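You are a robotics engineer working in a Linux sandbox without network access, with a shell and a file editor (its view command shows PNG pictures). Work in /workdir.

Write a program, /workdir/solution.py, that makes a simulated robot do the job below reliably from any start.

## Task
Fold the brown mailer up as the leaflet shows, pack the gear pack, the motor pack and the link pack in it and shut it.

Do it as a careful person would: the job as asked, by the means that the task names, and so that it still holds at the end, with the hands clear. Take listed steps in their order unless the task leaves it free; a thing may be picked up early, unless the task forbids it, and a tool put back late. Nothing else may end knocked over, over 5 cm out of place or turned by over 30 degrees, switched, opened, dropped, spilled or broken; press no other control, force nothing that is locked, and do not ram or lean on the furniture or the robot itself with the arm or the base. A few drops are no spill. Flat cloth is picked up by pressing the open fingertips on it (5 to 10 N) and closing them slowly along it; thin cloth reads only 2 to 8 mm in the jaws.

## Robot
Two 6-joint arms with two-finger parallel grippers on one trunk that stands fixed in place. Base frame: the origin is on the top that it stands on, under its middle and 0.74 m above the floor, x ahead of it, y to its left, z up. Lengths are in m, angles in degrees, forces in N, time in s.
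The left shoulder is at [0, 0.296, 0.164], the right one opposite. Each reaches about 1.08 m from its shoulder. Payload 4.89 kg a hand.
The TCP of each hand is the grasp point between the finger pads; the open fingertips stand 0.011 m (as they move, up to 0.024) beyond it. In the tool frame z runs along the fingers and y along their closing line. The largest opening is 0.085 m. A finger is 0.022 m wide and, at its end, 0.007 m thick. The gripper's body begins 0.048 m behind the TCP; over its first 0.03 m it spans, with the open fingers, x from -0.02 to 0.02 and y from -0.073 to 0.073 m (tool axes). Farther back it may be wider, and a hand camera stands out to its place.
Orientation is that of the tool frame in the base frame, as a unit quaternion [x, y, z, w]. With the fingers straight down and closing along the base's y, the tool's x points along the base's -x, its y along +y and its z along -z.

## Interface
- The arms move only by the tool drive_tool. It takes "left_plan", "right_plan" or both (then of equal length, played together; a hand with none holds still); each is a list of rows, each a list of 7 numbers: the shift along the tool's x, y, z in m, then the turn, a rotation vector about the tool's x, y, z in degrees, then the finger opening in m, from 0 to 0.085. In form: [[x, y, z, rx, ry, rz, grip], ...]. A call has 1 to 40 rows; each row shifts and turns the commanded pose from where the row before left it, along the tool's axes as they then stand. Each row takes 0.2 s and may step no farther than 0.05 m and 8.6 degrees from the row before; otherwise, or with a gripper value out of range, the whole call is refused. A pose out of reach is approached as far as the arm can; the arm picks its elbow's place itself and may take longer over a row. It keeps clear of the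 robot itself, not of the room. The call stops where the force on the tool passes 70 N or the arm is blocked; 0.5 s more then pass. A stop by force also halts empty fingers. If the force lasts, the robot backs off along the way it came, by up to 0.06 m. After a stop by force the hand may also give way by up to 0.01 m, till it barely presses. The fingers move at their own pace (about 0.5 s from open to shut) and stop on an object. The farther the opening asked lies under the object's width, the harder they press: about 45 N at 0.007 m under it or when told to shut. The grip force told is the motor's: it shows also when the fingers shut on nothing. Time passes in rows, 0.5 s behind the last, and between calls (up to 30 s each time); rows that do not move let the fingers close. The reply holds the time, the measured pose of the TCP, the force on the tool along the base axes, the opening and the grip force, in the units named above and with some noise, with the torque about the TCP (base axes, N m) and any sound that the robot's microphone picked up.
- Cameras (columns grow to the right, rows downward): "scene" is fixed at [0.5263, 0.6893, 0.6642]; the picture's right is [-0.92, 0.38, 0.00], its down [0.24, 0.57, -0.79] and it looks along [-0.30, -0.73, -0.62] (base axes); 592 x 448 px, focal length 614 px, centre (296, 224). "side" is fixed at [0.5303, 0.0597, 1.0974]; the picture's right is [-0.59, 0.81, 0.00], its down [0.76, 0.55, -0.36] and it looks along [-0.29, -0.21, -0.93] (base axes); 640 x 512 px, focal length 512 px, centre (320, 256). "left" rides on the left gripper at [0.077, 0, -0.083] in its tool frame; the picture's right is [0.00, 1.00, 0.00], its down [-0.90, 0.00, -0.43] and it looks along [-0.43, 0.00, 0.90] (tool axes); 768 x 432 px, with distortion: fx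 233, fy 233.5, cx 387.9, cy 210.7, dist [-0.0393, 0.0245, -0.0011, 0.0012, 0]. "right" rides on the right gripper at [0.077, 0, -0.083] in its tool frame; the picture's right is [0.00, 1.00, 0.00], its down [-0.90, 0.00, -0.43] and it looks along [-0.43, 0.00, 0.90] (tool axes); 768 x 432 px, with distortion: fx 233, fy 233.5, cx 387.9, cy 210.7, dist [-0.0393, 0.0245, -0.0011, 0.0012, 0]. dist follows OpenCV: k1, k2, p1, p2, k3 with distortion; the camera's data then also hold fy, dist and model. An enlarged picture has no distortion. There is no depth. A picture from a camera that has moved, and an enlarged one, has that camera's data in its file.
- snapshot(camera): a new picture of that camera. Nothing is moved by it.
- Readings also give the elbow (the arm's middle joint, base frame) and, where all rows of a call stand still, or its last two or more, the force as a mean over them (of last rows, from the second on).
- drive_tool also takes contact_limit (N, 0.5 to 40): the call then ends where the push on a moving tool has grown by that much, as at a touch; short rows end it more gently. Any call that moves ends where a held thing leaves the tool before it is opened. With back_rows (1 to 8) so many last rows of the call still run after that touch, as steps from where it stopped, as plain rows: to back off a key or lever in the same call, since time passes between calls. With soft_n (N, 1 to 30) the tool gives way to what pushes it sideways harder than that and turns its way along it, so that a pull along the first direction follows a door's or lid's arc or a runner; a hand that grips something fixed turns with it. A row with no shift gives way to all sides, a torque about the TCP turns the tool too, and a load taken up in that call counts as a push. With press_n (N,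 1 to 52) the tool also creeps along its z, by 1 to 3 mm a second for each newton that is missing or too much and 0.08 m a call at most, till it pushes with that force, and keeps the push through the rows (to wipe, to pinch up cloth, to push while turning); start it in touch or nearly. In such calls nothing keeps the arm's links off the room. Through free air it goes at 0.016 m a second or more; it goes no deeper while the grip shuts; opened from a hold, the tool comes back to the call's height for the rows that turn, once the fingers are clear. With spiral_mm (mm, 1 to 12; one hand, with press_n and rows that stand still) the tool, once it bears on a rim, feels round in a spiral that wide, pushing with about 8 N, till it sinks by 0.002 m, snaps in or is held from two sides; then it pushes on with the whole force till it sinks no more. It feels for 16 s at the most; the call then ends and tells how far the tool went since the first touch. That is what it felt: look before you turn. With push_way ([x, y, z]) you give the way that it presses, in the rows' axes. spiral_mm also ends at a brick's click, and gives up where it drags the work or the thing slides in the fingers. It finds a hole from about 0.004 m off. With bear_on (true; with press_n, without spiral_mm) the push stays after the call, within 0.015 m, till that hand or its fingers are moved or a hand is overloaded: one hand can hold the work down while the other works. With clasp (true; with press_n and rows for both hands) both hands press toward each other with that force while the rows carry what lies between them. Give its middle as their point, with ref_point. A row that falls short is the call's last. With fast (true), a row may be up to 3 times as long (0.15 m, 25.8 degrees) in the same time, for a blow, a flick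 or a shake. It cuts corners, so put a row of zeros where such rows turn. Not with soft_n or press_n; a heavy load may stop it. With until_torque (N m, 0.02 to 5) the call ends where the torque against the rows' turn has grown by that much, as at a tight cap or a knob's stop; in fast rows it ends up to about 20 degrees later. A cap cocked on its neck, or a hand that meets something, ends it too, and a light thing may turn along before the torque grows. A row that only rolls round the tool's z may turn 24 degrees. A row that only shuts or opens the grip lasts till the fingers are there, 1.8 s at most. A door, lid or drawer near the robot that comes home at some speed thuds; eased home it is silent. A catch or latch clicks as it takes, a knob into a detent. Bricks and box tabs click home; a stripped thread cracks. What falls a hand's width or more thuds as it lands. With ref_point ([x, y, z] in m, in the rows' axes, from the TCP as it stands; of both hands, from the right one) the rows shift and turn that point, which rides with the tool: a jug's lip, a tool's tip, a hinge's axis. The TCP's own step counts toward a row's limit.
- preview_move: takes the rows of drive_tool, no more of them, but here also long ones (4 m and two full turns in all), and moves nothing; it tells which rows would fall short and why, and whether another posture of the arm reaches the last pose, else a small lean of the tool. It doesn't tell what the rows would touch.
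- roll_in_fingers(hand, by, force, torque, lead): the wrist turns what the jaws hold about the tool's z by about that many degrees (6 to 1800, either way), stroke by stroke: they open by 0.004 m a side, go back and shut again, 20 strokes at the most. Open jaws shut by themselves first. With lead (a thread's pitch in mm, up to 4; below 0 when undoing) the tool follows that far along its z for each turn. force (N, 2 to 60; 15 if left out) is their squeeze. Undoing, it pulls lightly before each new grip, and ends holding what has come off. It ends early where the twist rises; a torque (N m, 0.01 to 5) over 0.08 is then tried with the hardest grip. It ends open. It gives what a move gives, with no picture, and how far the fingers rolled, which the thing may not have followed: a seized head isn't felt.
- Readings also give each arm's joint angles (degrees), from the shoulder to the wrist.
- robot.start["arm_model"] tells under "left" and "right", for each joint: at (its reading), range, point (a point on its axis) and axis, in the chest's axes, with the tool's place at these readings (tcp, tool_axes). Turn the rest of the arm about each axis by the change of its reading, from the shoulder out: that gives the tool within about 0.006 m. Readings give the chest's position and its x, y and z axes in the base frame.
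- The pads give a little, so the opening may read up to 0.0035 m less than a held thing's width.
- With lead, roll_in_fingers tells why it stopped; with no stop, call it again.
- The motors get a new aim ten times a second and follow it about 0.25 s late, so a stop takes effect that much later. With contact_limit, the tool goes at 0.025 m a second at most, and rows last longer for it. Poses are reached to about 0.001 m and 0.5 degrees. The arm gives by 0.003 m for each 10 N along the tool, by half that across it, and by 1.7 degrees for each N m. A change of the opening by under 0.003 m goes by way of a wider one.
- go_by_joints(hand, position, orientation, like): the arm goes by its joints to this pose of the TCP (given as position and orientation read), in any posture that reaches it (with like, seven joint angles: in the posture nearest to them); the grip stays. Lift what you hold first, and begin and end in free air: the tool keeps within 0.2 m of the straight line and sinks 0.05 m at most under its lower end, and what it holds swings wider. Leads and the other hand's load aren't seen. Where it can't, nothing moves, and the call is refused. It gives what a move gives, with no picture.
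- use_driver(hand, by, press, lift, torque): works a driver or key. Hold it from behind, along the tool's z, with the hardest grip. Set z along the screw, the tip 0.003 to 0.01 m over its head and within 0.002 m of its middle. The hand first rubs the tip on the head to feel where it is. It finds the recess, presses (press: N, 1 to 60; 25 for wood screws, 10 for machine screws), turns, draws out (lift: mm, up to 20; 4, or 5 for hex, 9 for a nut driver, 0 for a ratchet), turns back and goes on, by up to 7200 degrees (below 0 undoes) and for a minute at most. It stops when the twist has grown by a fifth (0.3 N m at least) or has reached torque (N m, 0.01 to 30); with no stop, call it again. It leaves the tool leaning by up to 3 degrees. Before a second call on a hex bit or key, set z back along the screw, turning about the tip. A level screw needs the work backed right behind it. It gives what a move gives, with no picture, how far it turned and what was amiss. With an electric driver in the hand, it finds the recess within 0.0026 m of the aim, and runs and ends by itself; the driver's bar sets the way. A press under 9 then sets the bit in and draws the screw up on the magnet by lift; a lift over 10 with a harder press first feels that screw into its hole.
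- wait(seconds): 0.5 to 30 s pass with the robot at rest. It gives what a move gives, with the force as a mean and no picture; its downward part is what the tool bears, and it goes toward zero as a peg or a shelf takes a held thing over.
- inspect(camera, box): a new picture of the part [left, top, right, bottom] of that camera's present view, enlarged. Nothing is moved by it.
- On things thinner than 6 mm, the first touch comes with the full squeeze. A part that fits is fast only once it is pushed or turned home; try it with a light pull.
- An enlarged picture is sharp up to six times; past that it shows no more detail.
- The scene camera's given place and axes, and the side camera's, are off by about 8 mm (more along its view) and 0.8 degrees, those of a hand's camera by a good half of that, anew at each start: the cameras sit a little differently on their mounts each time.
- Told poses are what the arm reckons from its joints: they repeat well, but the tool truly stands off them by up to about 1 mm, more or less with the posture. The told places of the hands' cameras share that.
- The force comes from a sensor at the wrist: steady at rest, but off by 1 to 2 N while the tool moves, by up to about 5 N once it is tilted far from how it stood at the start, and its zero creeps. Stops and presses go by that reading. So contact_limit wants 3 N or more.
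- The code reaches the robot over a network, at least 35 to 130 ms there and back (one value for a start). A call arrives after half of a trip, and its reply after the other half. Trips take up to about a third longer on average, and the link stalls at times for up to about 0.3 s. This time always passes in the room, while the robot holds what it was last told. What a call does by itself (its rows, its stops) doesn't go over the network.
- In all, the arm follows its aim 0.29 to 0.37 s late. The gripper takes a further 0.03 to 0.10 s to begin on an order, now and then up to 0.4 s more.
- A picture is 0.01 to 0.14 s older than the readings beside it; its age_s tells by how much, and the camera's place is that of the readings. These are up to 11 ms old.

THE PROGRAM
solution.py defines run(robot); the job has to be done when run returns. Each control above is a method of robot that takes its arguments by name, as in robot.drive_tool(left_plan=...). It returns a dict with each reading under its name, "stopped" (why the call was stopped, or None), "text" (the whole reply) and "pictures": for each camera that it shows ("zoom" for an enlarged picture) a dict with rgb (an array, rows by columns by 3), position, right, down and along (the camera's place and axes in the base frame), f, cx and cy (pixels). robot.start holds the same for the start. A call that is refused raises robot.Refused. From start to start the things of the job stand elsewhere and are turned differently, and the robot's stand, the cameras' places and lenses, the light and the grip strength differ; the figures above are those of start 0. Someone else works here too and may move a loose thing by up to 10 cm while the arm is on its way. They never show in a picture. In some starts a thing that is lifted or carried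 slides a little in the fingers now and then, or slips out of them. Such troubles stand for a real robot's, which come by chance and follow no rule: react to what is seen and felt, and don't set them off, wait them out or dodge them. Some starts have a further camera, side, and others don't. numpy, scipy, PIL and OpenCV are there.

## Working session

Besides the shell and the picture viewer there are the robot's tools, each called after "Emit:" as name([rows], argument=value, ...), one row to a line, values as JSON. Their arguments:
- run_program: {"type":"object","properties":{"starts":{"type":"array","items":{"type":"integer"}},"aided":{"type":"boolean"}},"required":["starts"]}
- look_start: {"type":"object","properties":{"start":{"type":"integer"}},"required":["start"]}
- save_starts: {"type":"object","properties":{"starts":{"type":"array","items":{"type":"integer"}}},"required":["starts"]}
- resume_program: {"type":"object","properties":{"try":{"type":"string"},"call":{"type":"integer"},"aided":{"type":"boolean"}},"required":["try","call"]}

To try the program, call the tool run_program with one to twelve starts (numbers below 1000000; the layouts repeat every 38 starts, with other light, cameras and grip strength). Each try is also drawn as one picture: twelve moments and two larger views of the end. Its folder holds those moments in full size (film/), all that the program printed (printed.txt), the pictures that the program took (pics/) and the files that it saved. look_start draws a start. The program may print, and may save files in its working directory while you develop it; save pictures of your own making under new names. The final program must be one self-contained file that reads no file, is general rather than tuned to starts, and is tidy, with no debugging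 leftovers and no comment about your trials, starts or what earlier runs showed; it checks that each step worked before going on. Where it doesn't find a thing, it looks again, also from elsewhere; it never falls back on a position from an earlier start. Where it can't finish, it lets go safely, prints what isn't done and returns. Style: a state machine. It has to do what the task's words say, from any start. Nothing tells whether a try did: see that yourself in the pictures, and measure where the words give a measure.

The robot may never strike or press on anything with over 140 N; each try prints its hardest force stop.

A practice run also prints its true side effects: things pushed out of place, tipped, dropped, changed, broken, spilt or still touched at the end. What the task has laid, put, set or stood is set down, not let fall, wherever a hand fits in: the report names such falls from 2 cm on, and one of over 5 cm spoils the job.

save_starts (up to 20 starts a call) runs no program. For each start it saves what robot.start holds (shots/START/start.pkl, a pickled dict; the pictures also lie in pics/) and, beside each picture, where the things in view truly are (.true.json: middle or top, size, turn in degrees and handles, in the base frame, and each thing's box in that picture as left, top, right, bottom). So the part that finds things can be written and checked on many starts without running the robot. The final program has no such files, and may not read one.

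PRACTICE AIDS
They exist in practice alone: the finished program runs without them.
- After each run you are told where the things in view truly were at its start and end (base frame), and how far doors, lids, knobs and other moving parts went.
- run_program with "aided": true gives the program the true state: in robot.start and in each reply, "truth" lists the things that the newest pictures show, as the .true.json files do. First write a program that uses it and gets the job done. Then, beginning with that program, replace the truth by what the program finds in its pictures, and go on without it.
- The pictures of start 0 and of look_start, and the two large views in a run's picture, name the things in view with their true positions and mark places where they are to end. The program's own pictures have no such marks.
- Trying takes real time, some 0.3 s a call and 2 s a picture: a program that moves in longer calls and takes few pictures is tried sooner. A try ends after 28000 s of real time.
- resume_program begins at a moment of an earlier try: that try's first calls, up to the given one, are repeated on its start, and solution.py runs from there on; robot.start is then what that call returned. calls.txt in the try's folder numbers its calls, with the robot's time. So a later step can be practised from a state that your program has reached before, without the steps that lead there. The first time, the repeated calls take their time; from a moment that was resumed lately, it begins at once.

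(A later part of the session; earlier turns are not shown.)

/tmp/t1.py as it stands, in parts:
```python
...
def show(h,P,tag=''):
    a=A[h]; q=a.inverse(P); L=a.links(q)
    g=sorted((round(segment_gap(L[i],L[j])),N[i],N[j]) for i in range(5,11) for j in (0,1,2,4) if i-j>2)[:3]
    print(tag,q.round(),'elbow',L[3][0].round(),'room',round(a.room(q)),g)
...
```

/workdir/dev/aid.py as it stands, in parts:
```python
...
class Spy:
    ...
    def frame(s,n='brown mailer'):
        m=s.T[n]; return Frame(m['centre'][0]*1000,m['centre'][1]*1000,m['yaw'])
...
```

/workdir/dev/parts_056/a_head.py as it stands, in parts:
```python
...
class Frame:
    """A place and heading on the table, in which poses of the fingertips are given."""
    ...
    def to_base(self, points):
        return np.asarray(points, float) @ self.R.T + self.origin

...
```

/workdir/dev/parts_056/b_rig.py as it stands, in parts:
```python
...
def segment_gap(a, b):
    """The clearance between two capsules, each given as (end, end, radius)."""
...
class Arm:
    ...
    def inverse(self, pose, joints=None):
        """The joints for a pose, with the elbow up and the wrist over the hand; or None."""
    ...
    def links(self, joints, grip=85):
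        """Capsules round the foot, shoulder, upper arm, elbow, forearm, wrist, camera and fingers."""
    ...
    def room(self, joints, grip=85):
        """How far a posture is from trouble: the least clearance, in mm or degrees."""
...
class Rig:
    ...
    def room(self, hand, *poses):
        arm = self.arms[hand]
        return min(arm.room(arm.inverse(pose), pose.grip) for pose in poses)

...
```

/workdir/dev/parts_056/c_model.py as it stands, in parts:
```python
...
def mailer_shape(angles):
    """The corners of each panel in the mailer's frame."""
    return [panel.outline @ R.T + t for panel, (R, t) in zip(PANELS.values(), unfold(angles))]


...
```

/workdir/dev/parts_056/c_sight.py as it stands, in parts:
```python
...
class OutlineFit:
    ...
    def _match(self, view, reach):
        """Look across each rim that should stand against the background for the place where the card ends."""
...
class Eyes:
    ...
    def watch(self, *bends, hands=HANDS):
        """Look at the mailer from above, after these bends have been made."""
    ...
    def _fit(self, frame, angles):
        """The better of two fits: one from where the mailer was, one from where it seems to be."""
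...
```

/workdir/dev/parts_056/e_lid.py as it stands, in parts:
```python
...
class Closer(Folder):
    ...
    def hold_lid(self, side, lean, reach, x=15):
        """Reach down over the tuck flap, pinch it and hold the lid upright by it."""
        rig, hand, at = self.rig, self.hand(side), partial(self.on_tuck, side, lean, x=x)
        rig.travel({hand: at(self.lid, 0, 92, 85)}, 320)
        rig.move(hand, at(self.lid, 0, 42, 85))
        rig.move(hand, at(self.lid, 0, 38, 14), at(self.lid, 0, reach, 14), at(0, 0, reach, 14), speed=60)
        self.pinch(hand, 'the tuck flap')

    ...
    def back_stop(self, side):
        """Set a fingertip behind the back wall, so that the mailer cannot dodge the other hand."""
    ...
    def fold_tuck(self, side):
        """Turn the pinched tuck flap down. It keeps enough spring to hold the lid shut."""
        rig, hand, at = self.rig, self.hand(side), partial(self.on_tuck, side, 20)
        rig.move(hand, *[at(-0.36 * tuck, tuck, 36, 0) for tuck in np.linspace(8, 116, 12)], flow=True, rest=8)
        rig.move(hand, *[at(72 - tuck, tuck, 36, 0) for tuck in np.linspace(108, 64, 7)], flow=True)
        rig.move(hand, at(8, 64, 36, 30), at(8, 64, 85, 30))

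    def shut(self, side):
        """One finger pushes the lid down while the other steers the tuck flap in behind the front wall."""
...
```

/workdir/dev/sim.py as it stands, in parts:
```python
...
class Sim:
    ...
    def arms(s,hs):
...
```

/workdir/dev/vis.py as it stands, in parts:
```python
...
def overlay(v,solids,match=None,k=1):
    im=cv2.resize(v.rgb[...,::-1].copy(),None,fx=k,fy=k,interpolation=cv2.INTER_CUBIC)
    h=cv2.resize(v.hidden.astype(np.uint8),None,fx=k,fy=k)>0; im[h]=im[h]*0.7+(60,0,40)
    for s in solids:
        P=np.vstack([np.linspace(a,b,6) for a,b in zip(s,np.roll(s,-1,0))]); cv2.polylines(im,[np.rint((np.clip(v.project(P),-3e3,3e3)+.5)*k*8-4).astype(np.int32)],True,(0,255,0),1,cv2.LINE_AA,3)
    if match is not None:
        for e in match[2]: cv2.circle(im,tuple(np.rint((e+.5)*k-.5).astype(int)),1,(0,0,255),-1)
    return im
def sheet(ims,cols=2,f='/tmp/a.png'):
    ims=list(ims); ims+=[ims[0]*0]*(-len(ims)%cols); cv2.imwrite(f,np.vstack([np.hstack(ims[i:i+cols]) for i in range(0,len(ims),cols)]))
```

View /workdir/runs/056_start471/film.png

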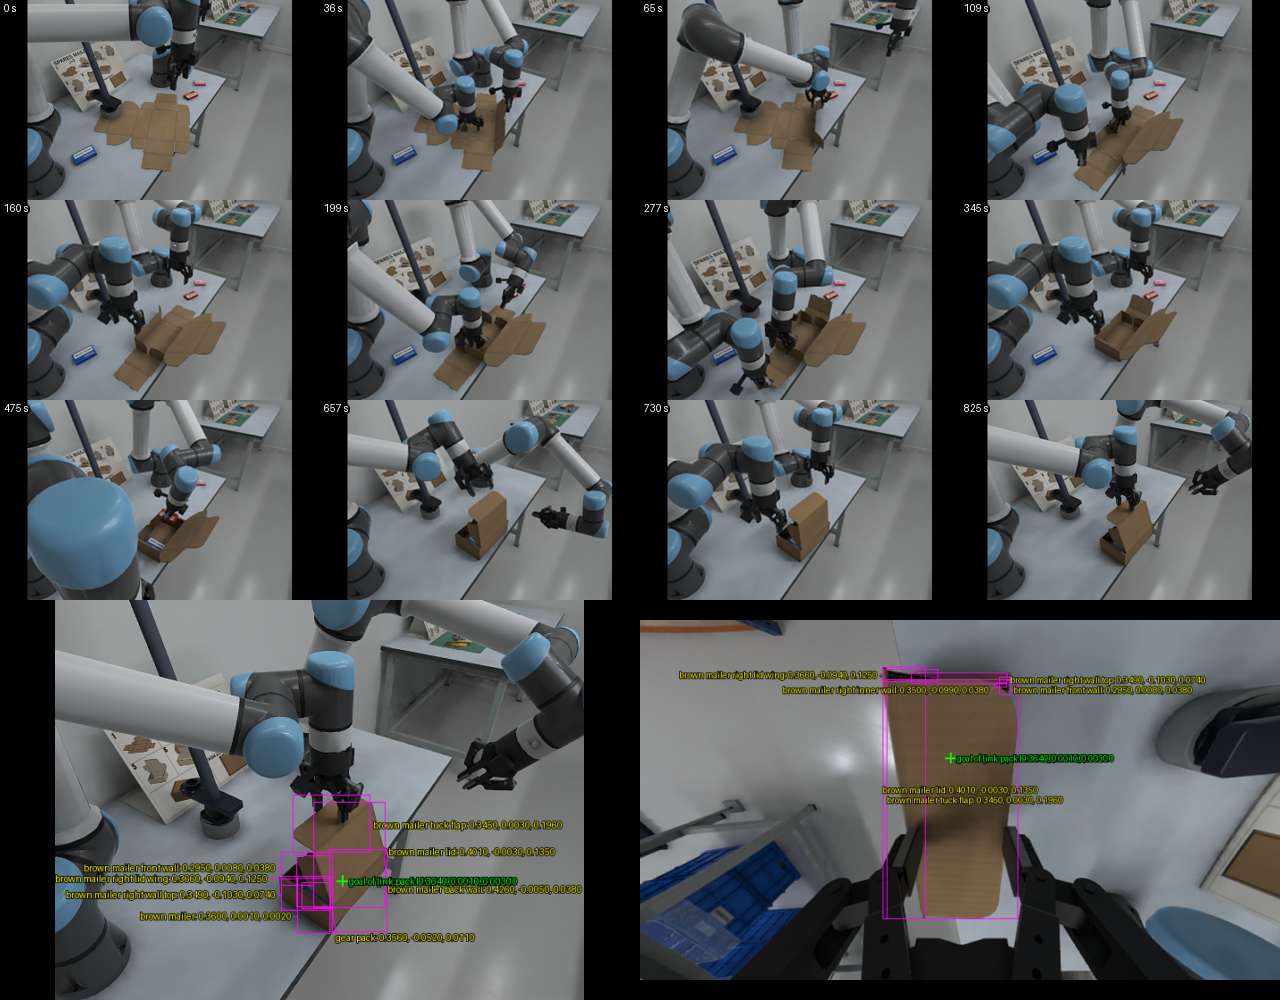

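```bash
cd /workdir; cat dev/parts/e_lid.py; python3 - <<'E'
def seq(r):
    L=[l.split() for l in open(f'runs/{r}/calls.txt')]
    out=[];cur=[];t0=0;first=None
    for n,t,_,k,*_r in L+[[0,0,0,'snapshot']]:
        t=float(t)
        if k=='snapshot':
            if cur: out.append(f'[{first}] '+' '.join(cur)); cur=[]
        else:
            if not cur: first=f'{n} @{t0:.0f}'
            cur.append((k[0] if k!='drive_tool' else '')+f'{t-t0:.1f}')
        t0=t
    return out
print('\n'.join(seq('056_start471')[-14:]))
E
```

```text
# ---------------------------------------------------------------- the lid

class Closer(Folder):
    """The strokes that shut the mailer. Here the lid's angle is 0 upright and 90 level."""

    @property
    def hinge(self):
        wall = self.eyes.angles['wall', 1]
        return vec(0, HALF_WIDTH + DEPTH * cos(wall), CARD / 2 + DEPTH * sin(wall))

    @property
    def lid(self):
        return self.eyes.angles['wall', 1] + self.eyes.angles['lid'] - 90

    def raise_lid(self, side):
        """Take the lid by a wing and stand it upright."""
        rig, box, hand = self.rig, self.box, self.hand(side)

        def at(angle, grip, back=0):
            pose = box.pose(self.hinge + (side * 128, 0, 78), Z, grip, (side * 55, 0))
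            return box.swung(shifted(pose, -back * pose.R[:, 2]), self.hinge, angle)

        rig.travel({hand: at(self.lid, 70, 75)}, 190)
        rig.move(hand, at(self.lid, 70))
        self.pinch(hand, 'the wing')
        rig.move(hand, *[at(angle, 0) for angle in np.linspace(self.lid, 22, 9)], flow=True, rest=10)
        rig.move(hand, at(10, 0), at(0, 0), at(0, 40), at(0, 40, 70))

    def on_tuck(self, side, lean, lid, tuck, reach, grip, x=15):
        """The pose with the fingers astride the tuck flap, their tips `reach` from its crease."""
        crease = self.hinge + LID_LENGTH * Z
        pose = self.box.pose(crease + (side * x, 0, reach), side * X, grip, (side * lean, 0))
        return self.box.swung(self.box.swung(pose, crease, tuck), self.hinge, lid)

    def hold_lid(self, side, lean, reach, x=15):
        """Reach down over the tuck flap, pinch it and hold the lid upright by it."""
        rig, hand, at = self.rig, self.hand(side), partial(self.on_tuck, side, lean, x=x)
        rig.travel({hand: at(self.lid, 0, 92, 85)}, 320)
        rig.move(hand, at(self.lid, 0, 42, 85))
        rig.move(hand, at(self.lid, 0, 38, 14), at(self.lid, 0, reach, 14), at(0, 0, reach, 14), speed=60)
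        self.pinch(hand, 'the tuck flap')

    def brace_lid(self, side):
        self.hold_lid(side, 0, 10)

    def fold_wing(self, side):
        rig, box, hand = self.rig, self.box, self.hand(side)

        def at(angle, radius=50):
            point = self.hinge + (side * (97 + radius * cos(angle)), -radius * sin(angle), 82)
            pose = box.pose(point, -Y, 0, (side * 42, np.interp(angle, (0, 160), (18, -22))))
            face = box.R @ (side * sin(angle), cos(angle), 0)
            return shifted(pose, face * (1.5 + np.abs(face @ pose.R) @ (11, 7, 0)))

        rig.travel({hand: at(-25, 100)}, 190)
        rig.move(hand, at(-25))
        rig.move(hand, *map(at, np.linspace(-20, 160, 20)), speed=70, flow=True, rest=self.SETTING_ROWS)
        rig.move(hand, *map(at, np.linspace(155, 70, 8)), at(55, 100), flow=True)

    def back_stop(self, side):
        """Set a fingertip behind the back wall, so that the mailer cannot dodge the other hand."""
        rig, hand = self.rig, self.hand(side)

        def at(x, y, z):
            return self.box.pose((side * x, y, z), side * X, 0, (0, 75), edge=-Y)

        rig.move(hand, self.box.pose((side * 230, 120, 150), vec(side, -1, 0), 0, (side * 20, 35)), at(170, 110, 70),
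                 speed=250, turn=90, fast=True, flow=True)
        rig.move(hand, at(0, 95, 60), speed=200)
        rig.move(hand, at(0, self.hinge[1] + 2, 60), speed=30)

    def lies_behind(self, pose):
        x, y, z = self.box.tip(pose)
        return pose.R[:, 2] @ self.box.R[:, 1] < -0.8 and abs(x) < 200 and y > 0 and z < 130

    def leave_back(self, side):
        """Bring a hand that lies nearly level out from behind the mailer."""
        rig, box, hand = self.rig, self.box, self.hand(side)
        rig.take_stock(hand)
        x, y, z = box.tip(rig.aim[hand])
        clear = shifted(rig.aim[hand], box.R @ (0, max(40, 130 - y + 70 * (self.lid < -20)), 0))
        rig.move(hand, clear, shifted(clear, box.R @ (side * 250 - x, 0, 0)), speed=200)
        rig.move(hand, box.pose((side * 280, 150, 110), side * X, 0, (0, 35)), speed=300, turn=100, fast=True)

    def fold_tuck(self, side):
        """Turn the pinched tuck flap down. It keeps enough spring to hold the lid shut."""
        rig, hand, at = self.rig, self.hand(side), partial(self.on_tuck, side, 20)
        rig.move(hand, *[at(-0.36 * tuck, tuck, 36, 0) for tuck in np.linspace(8, 116, 12)], flow=True, rest=8)
        rig.move(hand, *[at(72 - tuck, tuck, 36, 0) for tuck in np.linspace(108, 64, 7)], flow=True)
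        rig.move(hand, at(8, 64, 36, 30), at(8, 64, 85, 30))

    def shut(self, side):
        """One finger pushes the lid down while the other steers the tuck flap in behind the front wall."""
        rig, box, hand = self.rig, self.box, self.hand(side)

        def on_lid(lid, reach=92):
            return self.hinge + rot(X, lid) @ (0, 1.5, reach)

        def pushing(lid, tilt, grip, reach=92):
            return box.pose(on_lid(lid, reach), side * X, grip, (0, tilt), jaw=Y)

        def astride(lid, tuck, reach):
            span = self.hinge + rot(X, lid) @ (LID_LENGTH * Z + rot(X, tuck) @ (0, 1.5, reach)) - on_lid(lid)
            return pushing(lid, bearing(-span[1], span[2]), np.linalg.norm(span))

        rig.travel({hand: pushing(-22, 42, 74)}, 290)
        rig.move(hand, pushing(-5, 42, 74), astride(16, 64, 42), astride(26, 76, 42), astride(35, 90, 40),
                 astride(42, 105, 38), astride(50, 116, 34), astride(60, 119, 30), astride(68, 114, 26),
                 astride(74, 104, 20), speed=35, flow=True)
        rig.move(hand, *[pushing(lid, 0, 44, 98) for lid in (78, 82, 86, 90.5)], speed=30, flow=True,
                 rest=self.SETTING_ROWS)
        if self.push(hand, -Z) > 12:
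            raise Trouble('the lid does not go down')
        self.let_go(hand)


[251 @485] 3.1
[253 @488] 1.4 1.9 2.0 1.9 4.3 1.8 2.6 1.3 2.0 2.2
[264 @510] 4.0
[267 @514] 3.7 1.5 1.4 4.8 2.5 4.0
[275 @532] 2.8 1.3 2.0 1.5 2.6 1.4 7.7 2.2 1.3 1.4 3.8
[288 @560] 1.3 0.9 1.0 1.0 2.1
[295 @567] 2.7 1.4 2.0 1.6 2.5 1.4 7.8 2.1 1.2 1.4 3.8
[308 @595] 2.8 1.3 1.8 1.6 2.3 1.4 7.7 2.2 1.1 1.4 3.8
[321 @623] 3.2 1.7 2.7 2.6 1.3 1.4 1.5 4.4 2.0 1.7 2.4 1.0 0.9 1.0 0.9 5.2 1.3 1.1 1.4 1.2 0.9 3.0
[345 @666] 2.4 1.8 1.5 3.0 4.8 1.6 0.9 1.0 1.0 5.1 1.2 1.1 1.4 1.1 1.2 2.5
[363 @698] 3.2 1.8 1.5 3.0 4.2 1.6 0.9 1.0 0.9 5.2 1.8 1.1 1.4 1.2 1.1 2.5
[381 @730] 2.5 1.8 1.5 3.9 4.1 1.6 0.9 1.0 1.0 5.1 1.5 1.2 1.5 1.2 1.1 1.6
[399 @762] 2.8 1.7 1.6 3.0 4.1 1.6 0.9 1.0 0.9 5.3 1.5 1.1 1.4 1.2 1.1 2.5
[417 @794] 3.4 1.8 1.5 3.9 5.0 0.9 1.0 0.9 1.0 5.2 1.3 1.2 1.3 1.2 1.1
```

```bash
cd /workdir && sed -n '/^class Arm/,/^class Rig/p' dev/parts/b_rig.py; ls runs/056_start471/pics/*.png | tail -26 | xargs -n1 basename | tr '\n' ' '; cat dev/rw.py dev/mku; cat > /tmp/v5.py <<'E'
exec(open('/workdir/dev/vis.py').read())
fs=sorted(glob.glob('/workdir/runs/056_start471/pics/*.png'))[-22:-8]
ims=[]
for f in fs:
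    im=cv2.imread(f)[20:380,200:560].copy(); cv2.putText(im,f[-13:],(4,16),0,.5,(0,255,255)); ims.append(im)
sheet(ims,4)
E
python3 /tmp/v5.py
```

```text
class Arm:
    """The kinematics of one arm, from the model that the robot gives."""

    JOINTS = [0, 1, 3, 4, 5, 6]
    WRIST = 240
    ROOM = 27
    ELBOW_RANGE = 42, 160
    # Behind the robot are a wall and what leans on it: the elbow keeps off the one, the rest ahead of a slope.
    ELBOW_ROOM = 195
    BACK = unit((1, 0, 0.78))
    MAST = ((vec(0, 0, 0), vec(0, 0, 800), 25), (vec(-50, 0, 85), vec(50, 0, 85), 30),
            (vec(0, 0, 0), vec(0, 0, 20), 50))

    def __init__(self, model, chest):
        self.at = np.array(model['at'])[self.JOINTS]
        self.limits = np.array(model['range'])[self.JOINTS]
        self.limits[2] = np.clip(self.limits[2], *self.ELBOW_RANGE)
        self.points = (np.array(model['point'])[self.JOINTS] + chest) * 1000
        self.axes = np.array([unit(model['axis'][j]) for j in self.JOINTS])
        self.tcp = (np.array(model['tcp']) + chest) * 1000
        self.tool = Rotation.from_matrix(np.array(model['tool_axes']).T).as_matrix()

    def forward(self, joints):
        """The tool's place and axes, and a point on and the axis of each joint."""
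        R, t, points, axes = np.eye(3), np.zeros(3), [], []
        turns = Rotation.from_rotvec(self.axes * (joints - self.at)[:, None], degrees=True)
        for point, axis, turn in zip(self.points, self.axes, turns.as_matrix()):
            points.append(R @ point + t)
            axes.append(R @ axis)
            t, R = t + R @ (point - turn @ point), R @ turn
        return R @ self.tcp + t, R @ self.tool, np.array(points), np.array(axes)

    def inverse(self, pose, joints=None):
        """The joints for a pose, with the elbow up and the wrist over the hand; or None."""
        wrist = pose.p - self.WRIST * pose.R[:, 2]
        if joints is None:
            swing = bearing(*(wrist - self.points[0])[:2]) - bearing(*(self.tcp - self.points[0])[:2])
            heading = wrap(self.at[0] + swing * self.axes[0, 2] - 10)
            joints = vec(heading, 0, 120, 120, 90, heading)
            twist = self.forward(joints)[1].T @ pose.R
            roll = bearing(twist[0, 0] + twist[1, 1], twist[1, 0] - twist[0, 1])
            joints[5] += roll * np.sign(self.axes[5] @ self.tool[:, 2])
        for _ in range(30):
            p, R, points, axes = self.forward(joints)
            p = p - self.WRIST * R[:, 2]
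            miss = np.r_[(wrist - p) / 1000, Rotation.from_matrix(pose.R @ R.T).as_rotvec()]
            if np.abs(miss).max() < 3e-4:
                return np.r_[joints[:5], wrap(joints[5])]
            J = np.vstack([np.cross(axes, p - points).T / 1000, axes.T])
            step = np.degrees(J.T @ np.linalg.solve(J @ J.T + 1e-5 * np.eye(6), miss))
            joints = joints + step * min(1, 20 / np.abs(step).max())
        return None

    def links(self, joints, grip=85):
        """Capsules round the foot, shoulder, upper arm, elbow, forearm, wrist, camera and fingers."""
        p, R, at, _ = self.forward(joints)
        out, along = unit(at[1] - at[0]), R[:, 2]
        elbow = at[2] + out * ((at[1] - at[2]) @ out)
        wrist = at[5] + along * ((at[4] - at[5]) @ along)
        return [(at[0] * (1, 1, 0), at[0], 74), (at[0], at[1] + 15 * out, 60), (at[1], elbow, 50),
                (elbow + 15 * out, at[2], 60), (at[2], at[3], 42),
                (at[3] - 25 * unit(at[4] - at[3]), at[4], 42),
                (at[4] - 25 * unit(wrist - at[4]), wrist, 42),
                (wrist - 25 * along, p - 110 * along, 42),
                (p + R @ (80, 0, -96), p + R @ (40, 0, -120), 20),
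                *[(p + R @ (0, finger * (30 + 0.3 * grip), -50), p + R @ (0, finger * (2 + grip / 2), 5), 29)
                  for finger in SIGNS]]

    def room(self, joints, grip=85):
        """How far a posture is from trouble: the least clearance, in mm or degrees."""
        if joints is None:
            return -100.0
        links = self.links(joints, grip)
        gaps = [segment_gap(a, b) for a, b in product(links[4:], self.MAST)]
        gaps += [segment_gap(a, b) for a, b in product(links[5:], links[:3])]
        gaps += [segment_gap(a, links[4]) for a in links[7:]]
        gaps += [min(a[2], b[2]) - radius for a, b, radius in links[4:7]]
        gaps += [min(a @ self.BACK, b @ self.BACK) + 60 - radius for a, b, radius in links[4:]]
        gaps += [min(links[3][0][0], links[3][1][0]) + self.ELBOW_ROOM + self.ROOM]
        return min(*gaps, 20 + 2 * np.min(np.c_[joints - self.limits[:, 0], self.limits[:, 1] - joints]))

    def crossing(self, a, b, joints):
        """Poses between two others: on a straight line, or round the arm's foot where that is in the way."""
        first, last = self.inverse(a, joints), self.inverse(b)
        if first is None or last is None:
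            raise Trouble('a pose is out of reach')
        count = int(max(np.linalg.norm(b.p - a.p) / 70, np.abs(last - first).max() / 15,
                        np.linalg.norm(turn_between(a.R, b.R)) / 15)) + 1
        shares = np.arange(1, count) / count
        postures = [first + (last - first) * share for share in shares]
        room_at = partial(self.room, grip=b.grip)
        enough = min(self.ROOM + 8, room_at(first) - 1, room_at(last) - 1)

        def bent(share, joints, bulge):
            (p, R, _, _), line = self.forward(joints), a.p + (b.p - a.p) * share
            if bulge is None:
                return Pose(line, R, 0)
            p += bulge * sin(180 * share) ** 0.6 * unit((p - self.points[0]) * (1, 1, 0))
            return Pose(vec(*p[:2], max(p[2], line[2])), R, 0)

        tried = []
        for bulge in (None, 0, 40, 90):
            way = [bent(share, joints, bulge) for share, joints in zip(shares, postures)]
            room = min(map(room_at, map(self.inverse, way, postures)), default=enough)
            if room >= enough:
                return way
            tried.append((room, way))
        return max(tried, key=lambda entry: entry[0])[1]


class Rig:
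280_left.png 292_left.png 294_left.png 306_left.png 308_left.png 309_right.png 317_left.png 318_right.png 331_left.png 332_right.png 338_left.png 339_right.png 352_left.png 353_right.png 366_left.png 367_right.png 391_left.png 392_right.png 410_left.png 411_right.png 429_left.png 430_right.png 447_left.png 448_right.png 466_left.png 467_right.png """replay watches offline: rw.py run [indices to draw]"""
import sys; sys.path.insert(0,'/workdir/dev')
from vis import *
exec(open('/workdir/dev/aid.py').read())
class R: pass
def load(run):
    s=int(run.split('start')[1]); r=R(); r.start=pickle.load(open(f'/workdir/shots/{s%38}/start.pkl','rb'))
    return Job(r),pickle.load(open(f'/workdir/runs/{run}/log.pkl','rb')),pics(run)
def view(e,L,ps,i):
    P=L['looks'][i][1]; v=View(ps[i],e.cameras[ps[i]['name']],P and Pose(*P)); v.rgb=ps[i]['rgb']; return v
def truth(L,i):
    T=L['looks'][i][2]; return tframe(T['brown mailer']),{k:T.get(tname(k),{}).get('now',0) for k in PANELS if k!='floor'}
def short(n): return ''.join(w[0] for w in tname(n).split()).upper()
def replay(J,L,ps,w,creases=None):
    k,st,cr,kw=L['watch'][w]; e=J.eyes; set_eyes(e,st); n=len(kw.get('hands',HANDS)); cr=creases or cr
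    V=[view(e,L,ps,i) for i in range(k,k+n)]; e.look_from=lambda *a,**k:V
    try: e.watch(*[Bend(*c[:2]) for c in cr],**kw)
    except Trouble as t: print(t)
    if 'brown mailer' in L['looks'][k][2]:
        B,A=truth(L,k+n-1); print(w,B.to_local(e.box.origin)[:2].round(1),round(wrap(e.box.yaw-B.yaw),1),*[f'{short(c)}={e.angles[c]:.0f}/{A[c]:.0f}' for c in A if abs(e.angles[c]-A[c])>7 or c in[x[0] for x in cr]])
    return V
if __name__=='__main__':
    J,L,ps=load(sys.argv[1]); ims=[]
    for w in map(int,sys.argv[2:]):
        V=replay(J,L,ps,w); e=J.eyes
        ims+=[overlay(v,[e.box.to_base(p) for p in mailer_shape(e.angles)],k=2)[250:,330:1230] for v in V]
    sheet(ims)
#!/usr/bin/env python3
# dev/mku RUN call STATE < body : resume experiment for an unaided run (memo rebuilt from its pictures)
import sys,os; sys.path.insert(0,'/workdir/dev')
from vis import *
exec(open('/workdir/dev/aid.py').read())
run,call,state=sys.argv[1],int(sys.argv[2]),sys.argv[3]
class R: pass
s=int(run.split('start')[1]); r=R(); r.start=pickle.load(open(f'/workdir/shots/{s%38}/start.pkl','rb')); J=Job(r); e=J.eyes
snaps=[int(l.split()[0]) for l in open(f'/workdir/runs/{run}/calls.txt') if 'snapshot' in l]; ps=pics(run); assert len(ps)==len(snaps)
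def vs(ii): return [View(ps[i],e.cameras[ps[i]['name']],hand_pose(ps[i])) for i in ii]
it=iter([(0,1),(2,3),(4,5)]); e.look_from=lambda *a,**k:vs(next(it)); e.survey(); print('survey',fr(e.box),e.edge,{k:fr(v) for k,v in e.packs.items()})
if state!='FRONT_WALL':
    M=[m for m in pickle.load(open('/workdir/runs/034_start53/log.pkl','rb'))['states'] if m['state']==state][0]
    e.angles=M['eyes']['angles']
    if state!='BACK_WALL': e.box=Frame(*M['eyes']['box'])
k=max(i for i,c in enumerate(snaps) if c<=call); e.look_from=lambda *a,**kw:vs((k-1,k)); e.watch(); print(fr(e.box),{k:round(v) for k,v in e.angles.items()})
open('/workdir/dev/e6.py','w').write('inf=np.inf\nMEMO='+repr(dict(state=state,call=call,eyes=eyes_state(e),grips={h:85. for h in HANDS}))+'\n'+sys.stdin.read())
os.system('/workdir/dev/build dev/e6.py')
```

View /tmp/a.png

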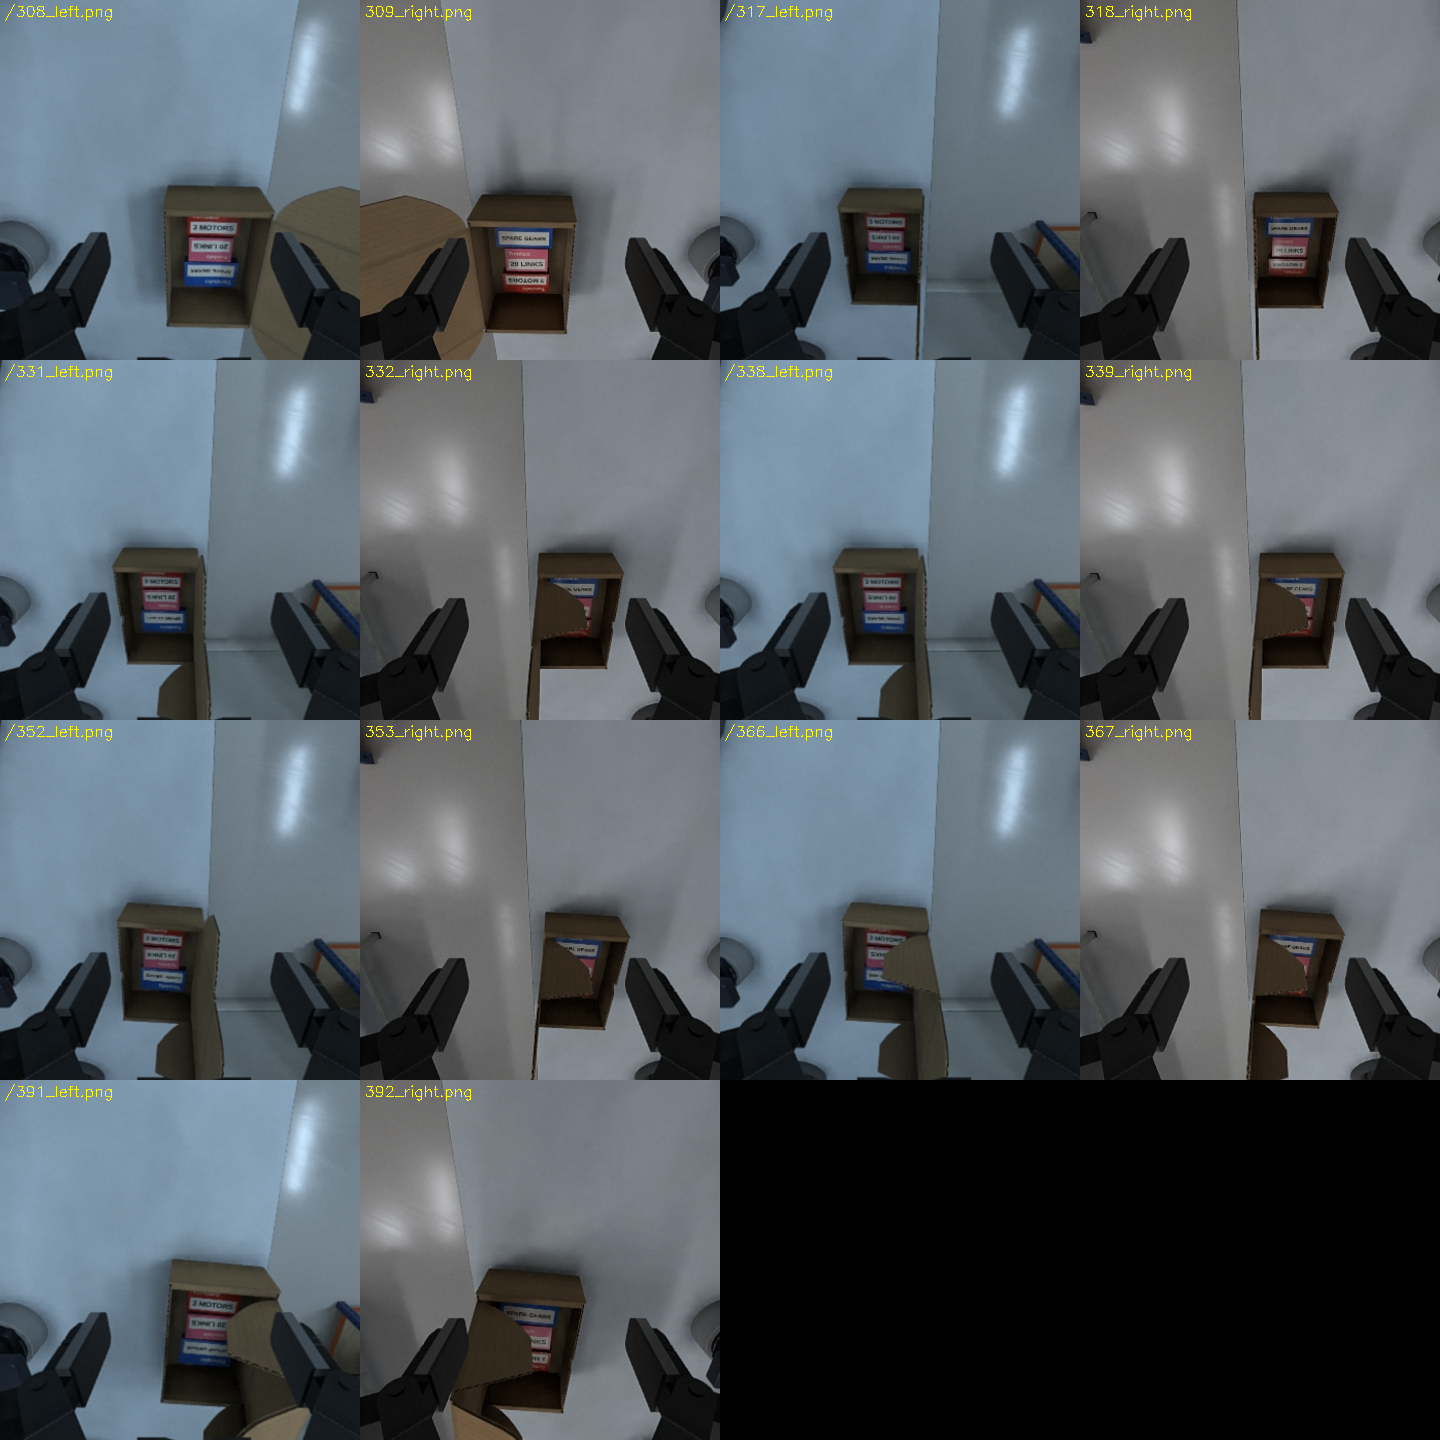

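```bash
cd /workdir && sed -i 's/e.look_from=lf; e.survey()/e.look_from=lf; J.rig.drive=lambda *a,**k:None; e.survey()/' dev/lidrep.py && time python3 dev/lidrep.py 049 054 055 056
```

```text
419 | (328,1,271) l-56 w-1/-0 t2 | (328,-2,273) l0 w0/-1 t-1 | (325,-2,273) l-2 w89/-1 t1 | (321,-3,273) l-2 w87/91 t1 | (324,-3,273) l84 w87/91 t87
421 | (326,2,269) l-52 w1/-0 t3 | (325,-0,271) l-1 w1/-0 t-0 | (323,-0,271) l-2 w88/-0 t1 | (319,-0,272) l-2 w87/91 t1 | (322,-0,271) l85 w87/91 t90
428 | (327,3,272) l-56 w-1/1 t2 | (328,1,273) l2 w1/0 t-2 | (328,0,274) l1 w92/2 t-3 | (330,-0,274) l-3 w91/89 t-1 | (332,-1,274) l85 w91/89 t90
429 | (329,-0,270) l-52 w-1/1 t1 | (328,-3,272) l1 w0/-0 t-1 | (326,-2,271) l-1 w91/-0 t1 | (325,-2,271) l-1 w91/88 t0 | (326,-2,271) l85 w91/88 t90
434 | (330,1,271) l-51 w-1/1 t2 | (326,-3,274) l2 w0/0 t9 | (327,-3,274) l4 w92/1 t4 | (332,-3,274) l-0 w91/90 t9 | (333,5,275) l85 w91/90 t89
440 | (327,1,270) l-56 w-1/-0 t2 | (325,-4,273) l2 w-1/-3 t-7 | (323,-4,273) l-2 w89/-1 t0 | (320,-4,273) l-2 w89/89 t0 | (322,-4,273) l84 w89/89 t90
446 | (327,5,271) l-56 w-0/-0 t2 | (329,4,272) l3 w-2/-2 t-5 | (327,4,273) l-2 w89/-1 t1 | (325,4,272) l-1 w88/89 t-0 | (325,3,272) l85 w88/89 t90
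447 | (327,-2,271) l-51 w2/-2 t2 | (329,-3,272) l0 w0/-1 t-0 | (327,-3,272) l-2 w90/-1 t1 | (326,-3,272) l-2 w90/90 t1 | (326,-3,272) l85 w90/90 t90
448 | (327,1,270) l-51 w0/1 t3 | (326,-0,271) l3 w1/-3 t-8 | (322,-0,271) l-3 w88/-1 t0 | (319,-0,271) l-1 w88/88 t1 | (320,0,271) l85 w88/88 t90
449 | (327,1,270) l-52 w-1/1 t3 | (329,1,271) l1 w-1/-1 t-2 | (327,1,271) l-1 w90/-1 t0 | (325,1,270) l-1 w88/87 t0 | (326,1,270) l85 w88/87 t90
049_start451 n=0
454 | (328,3,271) l-54 w0/0 t2 | (326,-1,273) l-1 w1/0 t-0 | (326,-0,273) l-1 w90/0 t0 | (323,-0,273) l-2 w88/91 t1 | (328,1,273) l84 w88/91 t90
456 | (327,-2,271) l-51 w-1/1 t3 | (330,-4,272) l3 w-2/-1 t-7 | (329,-5,272) l-1 w89/-1 t-0 | (327,-5,272) l-2 w88/88 t1 | (330,-5,271) l85 w88/88 t90
458 | (326,2,270) l-52 w-1/0 t2 | (326,1,272) l-0 w-0/-0 t-0 | (323,1,272) l-2 w89/-1 t1 | (319,1,272) l-2 w89/91 t1 | (323,0,272) l84 w89/91 t87
460 | (327,3,270) l-52 w2/-2 t2 | (330,3,270) l0 w-1/-0 t-1 | (328,3,270) l-1 w89/-1 t1 | (326,4,270) l-2 w88/90 t0 | (328,4,270) l85 w88/90 t90
461 | (326,2,270) l-54 w1/-1 t1 | (327,0,272) l0 w1/-1 t-2 | (324,-0,272) l-1 w89/-1 t1 | (322,-0,272) l-2 w88/88 t1 | (322,-0,271) l85 w88/88 t90
462 | (327,4,271) l-56 w-1/0 t2 | (329,3,271) l-0 w-1/-1 t-0 | (326,3,272) l-3 w89/-1 t1 | (322,2,272) l-2 w88/90 t1 | (323,2,272) l85 w88/90 t90
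463 | (329,5,271) l-52 w-1/2 t2 | (329,3,273) l2 w-1/-0 t-2 | (326,3,273) l-1 w90/-1 t1 | (329,3,273) l1 w89/89 t-2 | (329,3,273) l84 w89/89 t90
464 | (328,6,270) l-51 w-1/3 t2 | (330,5,271) l0 w0/-1 t-2 | (329,5,271) l-1 w89/-1 t-0 | (329,5,271) l-0 w88/87 t-1 | (332,5,270) l84 w88/87 t90
465 | (326,1,271) l-52 w-1/0 t3 | (328,0,272) l-0 w0/-1 t-1 | (325,0,272) l-2 w89/-1 t1 | (322,0,272) l-2 w88/89 t1 | (324,1,271) l84 w88/89 t90
468 | (327,4,270) l-51 w-0/2 t3 | (331,3,270) l0 w-1/-1 t-2 | (329,3,270) l-1 w89/-1 t0 | (327,4,270) l-2 w89/88 t0 | (327,4,269) l84 w89/88 t90
469 | (327,2,272) l-53 w-1/1 t3 | (325,-3,275) l0 w-0/1 t-2 | (323,-2,274) l-1 w89/0 t1 | (321,-2,274) l-2 w88/88 t0 | (325,-2,275) l84 w88/88 t88
472 | (328,5,269) l-51 w2/-1 t2 | (328,4,270) l6 w4/1 t6 | (336,5,269) l-1 w90/0 t12 | (337,4,270) l1 w88/87 t7 | (337,10,270) l85 w88/87 t90
489 | (308,9,270) l-51 w0/1 t3 | (311,9,271) l-1 w-0/-1 t-0 | (306,10,270) l-2 w91/-1 t1 | (304,11,270) l-2 w91/87 t1 | (305,11,270) l84 w91/87 t90
470 | (325,1,270) l-52 w0/1 t2 | (328,1,269) l-0 w-1/-1 t-1 | (326,3,269) l-2 w88/-1 t0 | (324,3,268) l-2 w87/87 t0 | (325,3,268) l84 w87/87 t90
055_start471 -
473 | (326,1,271) l-52 w-1/1 t3 | (324,-3,274) l0 w1/0 t-1 | (321,-3,274) l1 w90/2 t-3 | (323,-3,274) l-2 w89/89 t0 | (326,-3,273) l84 w89/89 t90
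474 | (328,-3,270) l-51 w-0/-0 t2 | (329,-5,271) l2 w0/-0 t-1 | (327,-4,270) l-1 w89/-1 t1 | (325,-4,270) l-1 w88/88 t1 | (325,-4,270) l84 w88/88 t90
475 | (328,3,272) l-51 w1/1 t2 | (329,1,273) l-0 w-0/-1 t-1 | (328,0,274) l-1 w88/-1 t0 | (326,-0,274) l-1 w86/89 t0 | (329,1,274) l84 w86/89 t90
476 | (327,-0,271) l-52 w2/-1 t2 | (328,-2,272) l1 w-0/-0 t-1 | (327,-2,272) l-2 w88/-1 t1 | (324,-1,271) l-1 w87/91 t0 | (325,-0,271) l84 w87/91 t90
477 | (327,-1,271) l-51 w0/1 t3 | (328,-3,272) l0 w0/0 t0 | (326,-3,272) l-2 w90/-0 t2 | (323,-3,272) l-2 w90/89 t1 | (324,-3,272) l84 w90/89 t90
479 | (327,1,271) l-54 w-1/1 t1 | (326,-2,274) l1 w2/1 t-2 | (326,-2,273) l-1 w89/-0 t0 | (325,-2,273) l-1 w87/88 t1 | (329,-2,273) l84 w87/88 t90
480 | (324,6,271) l-52 w-1/-0 t2 | (325,4,272) l-1 w0/-0 t-1 | (322,4,272) l-2 w90/-1 t1 | (319,4,272) l-2 w90/89 t1 | (321,4,272) l85 w90/89 t90
481 | (328,-0,269) l-52 w-1/-0 t3 | (328,-3,270) l0 w-0/-1 t-0 | (325,-2,270) l-2 w91/-1 t1 | (321,-2,270) l-1 w90/91 t1 | (322,-4,270) l85 w90/91 t90
482 | (324,4,272) l-57 w-1/-1 t0 | (325,3,272) l2 w-2/-1 t-3 | (323,4,272) l-2 w88/-1 t1 | (320,3,272) l-1 w86/90 t0 | (322,4,272) l84 w86/90 t90
483 | (327,4,270) l-53 w1/-0 t2 | (328,2,272) l-1 w1/-0 t-0 | (326,2,272) l-2 w89/-0 t1 | (325,3,271) l-2 w88/89 t1 | (326,3,271) l84 w88/89 t90
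457 | (319,0,272) l-51 w0/-1 t3 | (321,-1,272) l2 w-1/0 t-2 | (319,-0,272) l-2 w89/-1 t0 | (317,-0,272) l-2 w88/90 t0 | (318,1,271) l85 w88/90 t90
459 | (327,-1,269) l-47 w3/0 t2 | (328,-1,270) l6 w0/2 t-7 | (331,-1,269) l2 w83/-2 t-8 | (332,-0,269) l0 w84/87 t-2 | (332,-1,268) l84 w84/87 t90
466 | (328,3,270) l-52 w-2/1 t3 | (326,-0,273) l-1 w1/-0 t-1 | (324,0,272) l-2 w91/-1 t1 | (322,1,272) l-2 w89/89 t0 | (328,1,272) l85 w89/89 t90
467 | (335,1,270) l-50 w-1/2 t2 | (333,-2,273) l2 w2/2 t-2 | (334,-2,273) l-2 w88/-0 t0 | (333,-2,273) l-1 w87/88 t-0 | (336,-2,273) l84 w87/88 t88
471 | (327,5,269) l-51 w-0/-0 t2 | (331,4,270) l4 w1/0 t3 | (331,4,267) l-0 w89/13 t10 | (328,4,268) l1 w88/9 t6 | (325,11,265) l-2 w89/8 t1 | (325,10,265) l-1 w91/91 t0 | (325,11,265) l6 w91/92 t0 | (329,9,264) l9 w92/92 t0 | (337,6,264) l10 w92/93 t0 | (343,4,263) l10 w92/93 t0 | (351,2,263) l10 w92/92 t0
478 | (330,5,270) l-52 w-2/1 t3 | (331,4,270) l0 w-1/-1 t-2 | (329,4,270) l-2 w89/-1 t-0 | (326,3,270) l-1 w87/88 t0 | (328,3,270) l84 w87/88 t90
484 | (327,-1,270) l-53 w-1/-0 t3 | (327,-3,271) l1 w-0/-0 t-1 | (326,-3,271) l-1 w89/-1 t1 | (324,-2,270) l-2 w89/89 t1 | (325,-2,270) l85 w89/89 t90
485 | (330,1,270) l-51 w0/-1 t2 | (333,1,269) l-0 w-1/-1 t-1 | (329,1,269) l-2 w90/-1 t1 | (328,2,269) l-2 w89/90 t1 | (329,2,268) l85 w89/90 t90
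488 | (326,1,270) l-52 w-1/1 t3 | (327,-2,271) l-1 w0/-0 t-0 | (323,-2,271) l-2 w90/-1 t1 | (321,-2,271) l-1 w89/88 t0 | (323,-1,270) l85 w89/88 t90
490 | (329,5,271) l-51 w-0/1 t3 | (326,1,273) l-1 w0/-0 t-1 | (325,2,273) l-2 w88/-1 t1 | (323,2,273) l-1 w87/88 t0 | (327,2,273) l84 w87/88 t90
491 | (326,2,270) l-52 w-0/1 t2 | (326,-0,272) l1 w-0/-0 t-1 | (329,-0,271) l1 w90/-1 t-2 | (326,1,271) l-2 w88/88 t0 | (330,1,271) l85 w88/88 t90
493 | (328,-2,270) l-46 w-0/-0 t2 | (326,-6,272) l2 w1/-0 t1 | (325,-6,272) l0 w89/3 t-1 | (326,-5,272) l-1 w88/89 t-0 | (322,-5,272) l85 w88/89 t85
real	0m31.269s
user	0m59.849s
sys	0m0.615s
```

```bash
cd /workdir && cat > /tmp/v6.py <<'E'
__name__='x'
exec(open('/workdir/dev/lidrep.py').read())
J,n=setup('056_start471'); S=State; e=J.eyes; ims=[]
for k,st in enumerate([None,S.LID]+[S.RIGHT_WING]*3+[S.LEFT_WING]):
    e.watch(*(J.states[st][1] if st else []))
    f=e._fit(e.box,e.angles); print(k,show(e),round(f.share,2))
    if k in (1,2,4):
        for v in e.views: ims.append(overlay(v,[f.frame.to_base(s) for s in mailer_shape(f.angles)],f._match(v,3),k=3)[520:1220,850:1450])
sheet([ims[i] for i in (0,2,4,1,3,5)],3)
F=J.folder; rig=J.rig
def poses():
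    rec=[]
    rig.travel=lambda g,over:[rec.append((h,p,'t')) for h,p in g.items()]
    rig.move=lambda h,*ps,**k:[rec.append((h,p,'m')) for p in ps]
    F.push=lambda *a:0; F.let_go=lambda *a:0; F.pinch=lambda *a:0
    F.back_stop(-1); L=rec[-1][1]; rec.clear()
    F.hold_lid(1,20,36); F.fold_tuck(1); k=len(rec); F.shut(1)
    return L,[p for h,p,_ in rec],k
for b in ((325,0,-90),(325,0,-87),(328,3,-92),(325,11,-95),(305,11,-90),(325,-10,-82)):
    e.box=Frame(*b); L,P,k=poses(); al,ar=rig.arms['left'],rig.arms['right']; ll=al.links(al.inverse(L),0)
    G=[min((segment_gap(a,c),i,j) for i,a in enumerate(ll) for j,c in enumerate(ar.links(ar.inverse(p),p.grip))) for p in P]
    print(b,'L room',round(rig.room('left',L)),'\n  tuck: room',round(min(rig.room('right',p) for p in P[:k])),'gap',np.round(min(G[:k])),'\n  shut: room',[round(rig.room('right',p)) for p in P[k:]],'gap',[round(g[0]) for g in G[k:]],G[k][1:])
print(ar.inverse(P[k]),al.inverse(L))
E
python3 /tmp/v6.py
```

```text
0 (327,5,269) l-51 w-0/-0 t2 0.76
1 (331,4,270) l4 w1/0 t3 0.83
2 (331,4,267) l-0 w89/13 t10 0.64
3 (328,4,268) l1 w88/9 t6 0.67
4 (325,11,265) l-2 w89/8 t1 0.86
5 (325,10,265) l-1 w91/91 t0 0.88
(325, 0, -90) L room 66 
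  tuck: room 33 gap [33. 10.  9.] 
  shut: room [73, 73, 73, 75, 77, 77, 76, 74, 73, 75, 78, 78, 78, 78] gap [10, 28, 47, 58, 40, 37, 54, 73, 71, 69, 42, 43, 45, 47] (10, 10)
(325, 0, -87) L room 71 
  tuck: room 42 gap [33. 10.  9.] 
  shut: room [74, 74, 74, 75, 77, 77, 76, 74, 74, 75, 78, 78, 78, 78] gap [10, 28, 47, 59, 47, 48, 67, 73, 71, 69, 53, 55, 57, 60] (10, 10)
(328, 3, -92) L room 62 
  tuck: room 27 gap [33. 10.  9.] 
  shut: room [73, 73, 73, 75, 77, 77, 76, 74, 73, 75, 78, 78, 78, 78] gap [10, 28, 46, 58, 34, 29, 44, 65, 71, 64, 32, 33, 35, 37] (10, 10)
(325, 11, -95) L room 61 
  tuck: room 15 gap [33. 10.  9.] 
  shut: room [73, 72, 72, 75, 77, 77, 75, 73, 73, 75, 78, 78, 78, 78] gap [10, 28, 46, 58, 24, 15, 30, 51, 61, 50, 17, 19, 21, 23] (10, 10)
(305, 11, -90) L room 72 
  tuck: room 25 gap [33. 10.  9.] 
  shut: room [73, 73, 73, 75, 77, 77, 76, 73, 73, 75, 78, 78, 78, 78] gap [10, 28, 47, 59, 33, 35, 57, 73, 71, 69, 43, 46, 49, 52] (10, 10)
(325, -10, -82) L room 70 
  tuck: room 38 gap [33. 10.  9.] 
  shut: room [75, 74, 74, 76, 77, 77, 76, 75, 75, 76, 78, 78, 78, 78] gap [10, 28, 47, 59, 63, 70, 73, 73, 71, 69, 69, 67, 66, 63] (10, 10)
[ 29.62  29.19  74.99  64.25  75.72 -73.59] [ 22.07  51.41  71.24  49.86  61.05 -81.47]
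```

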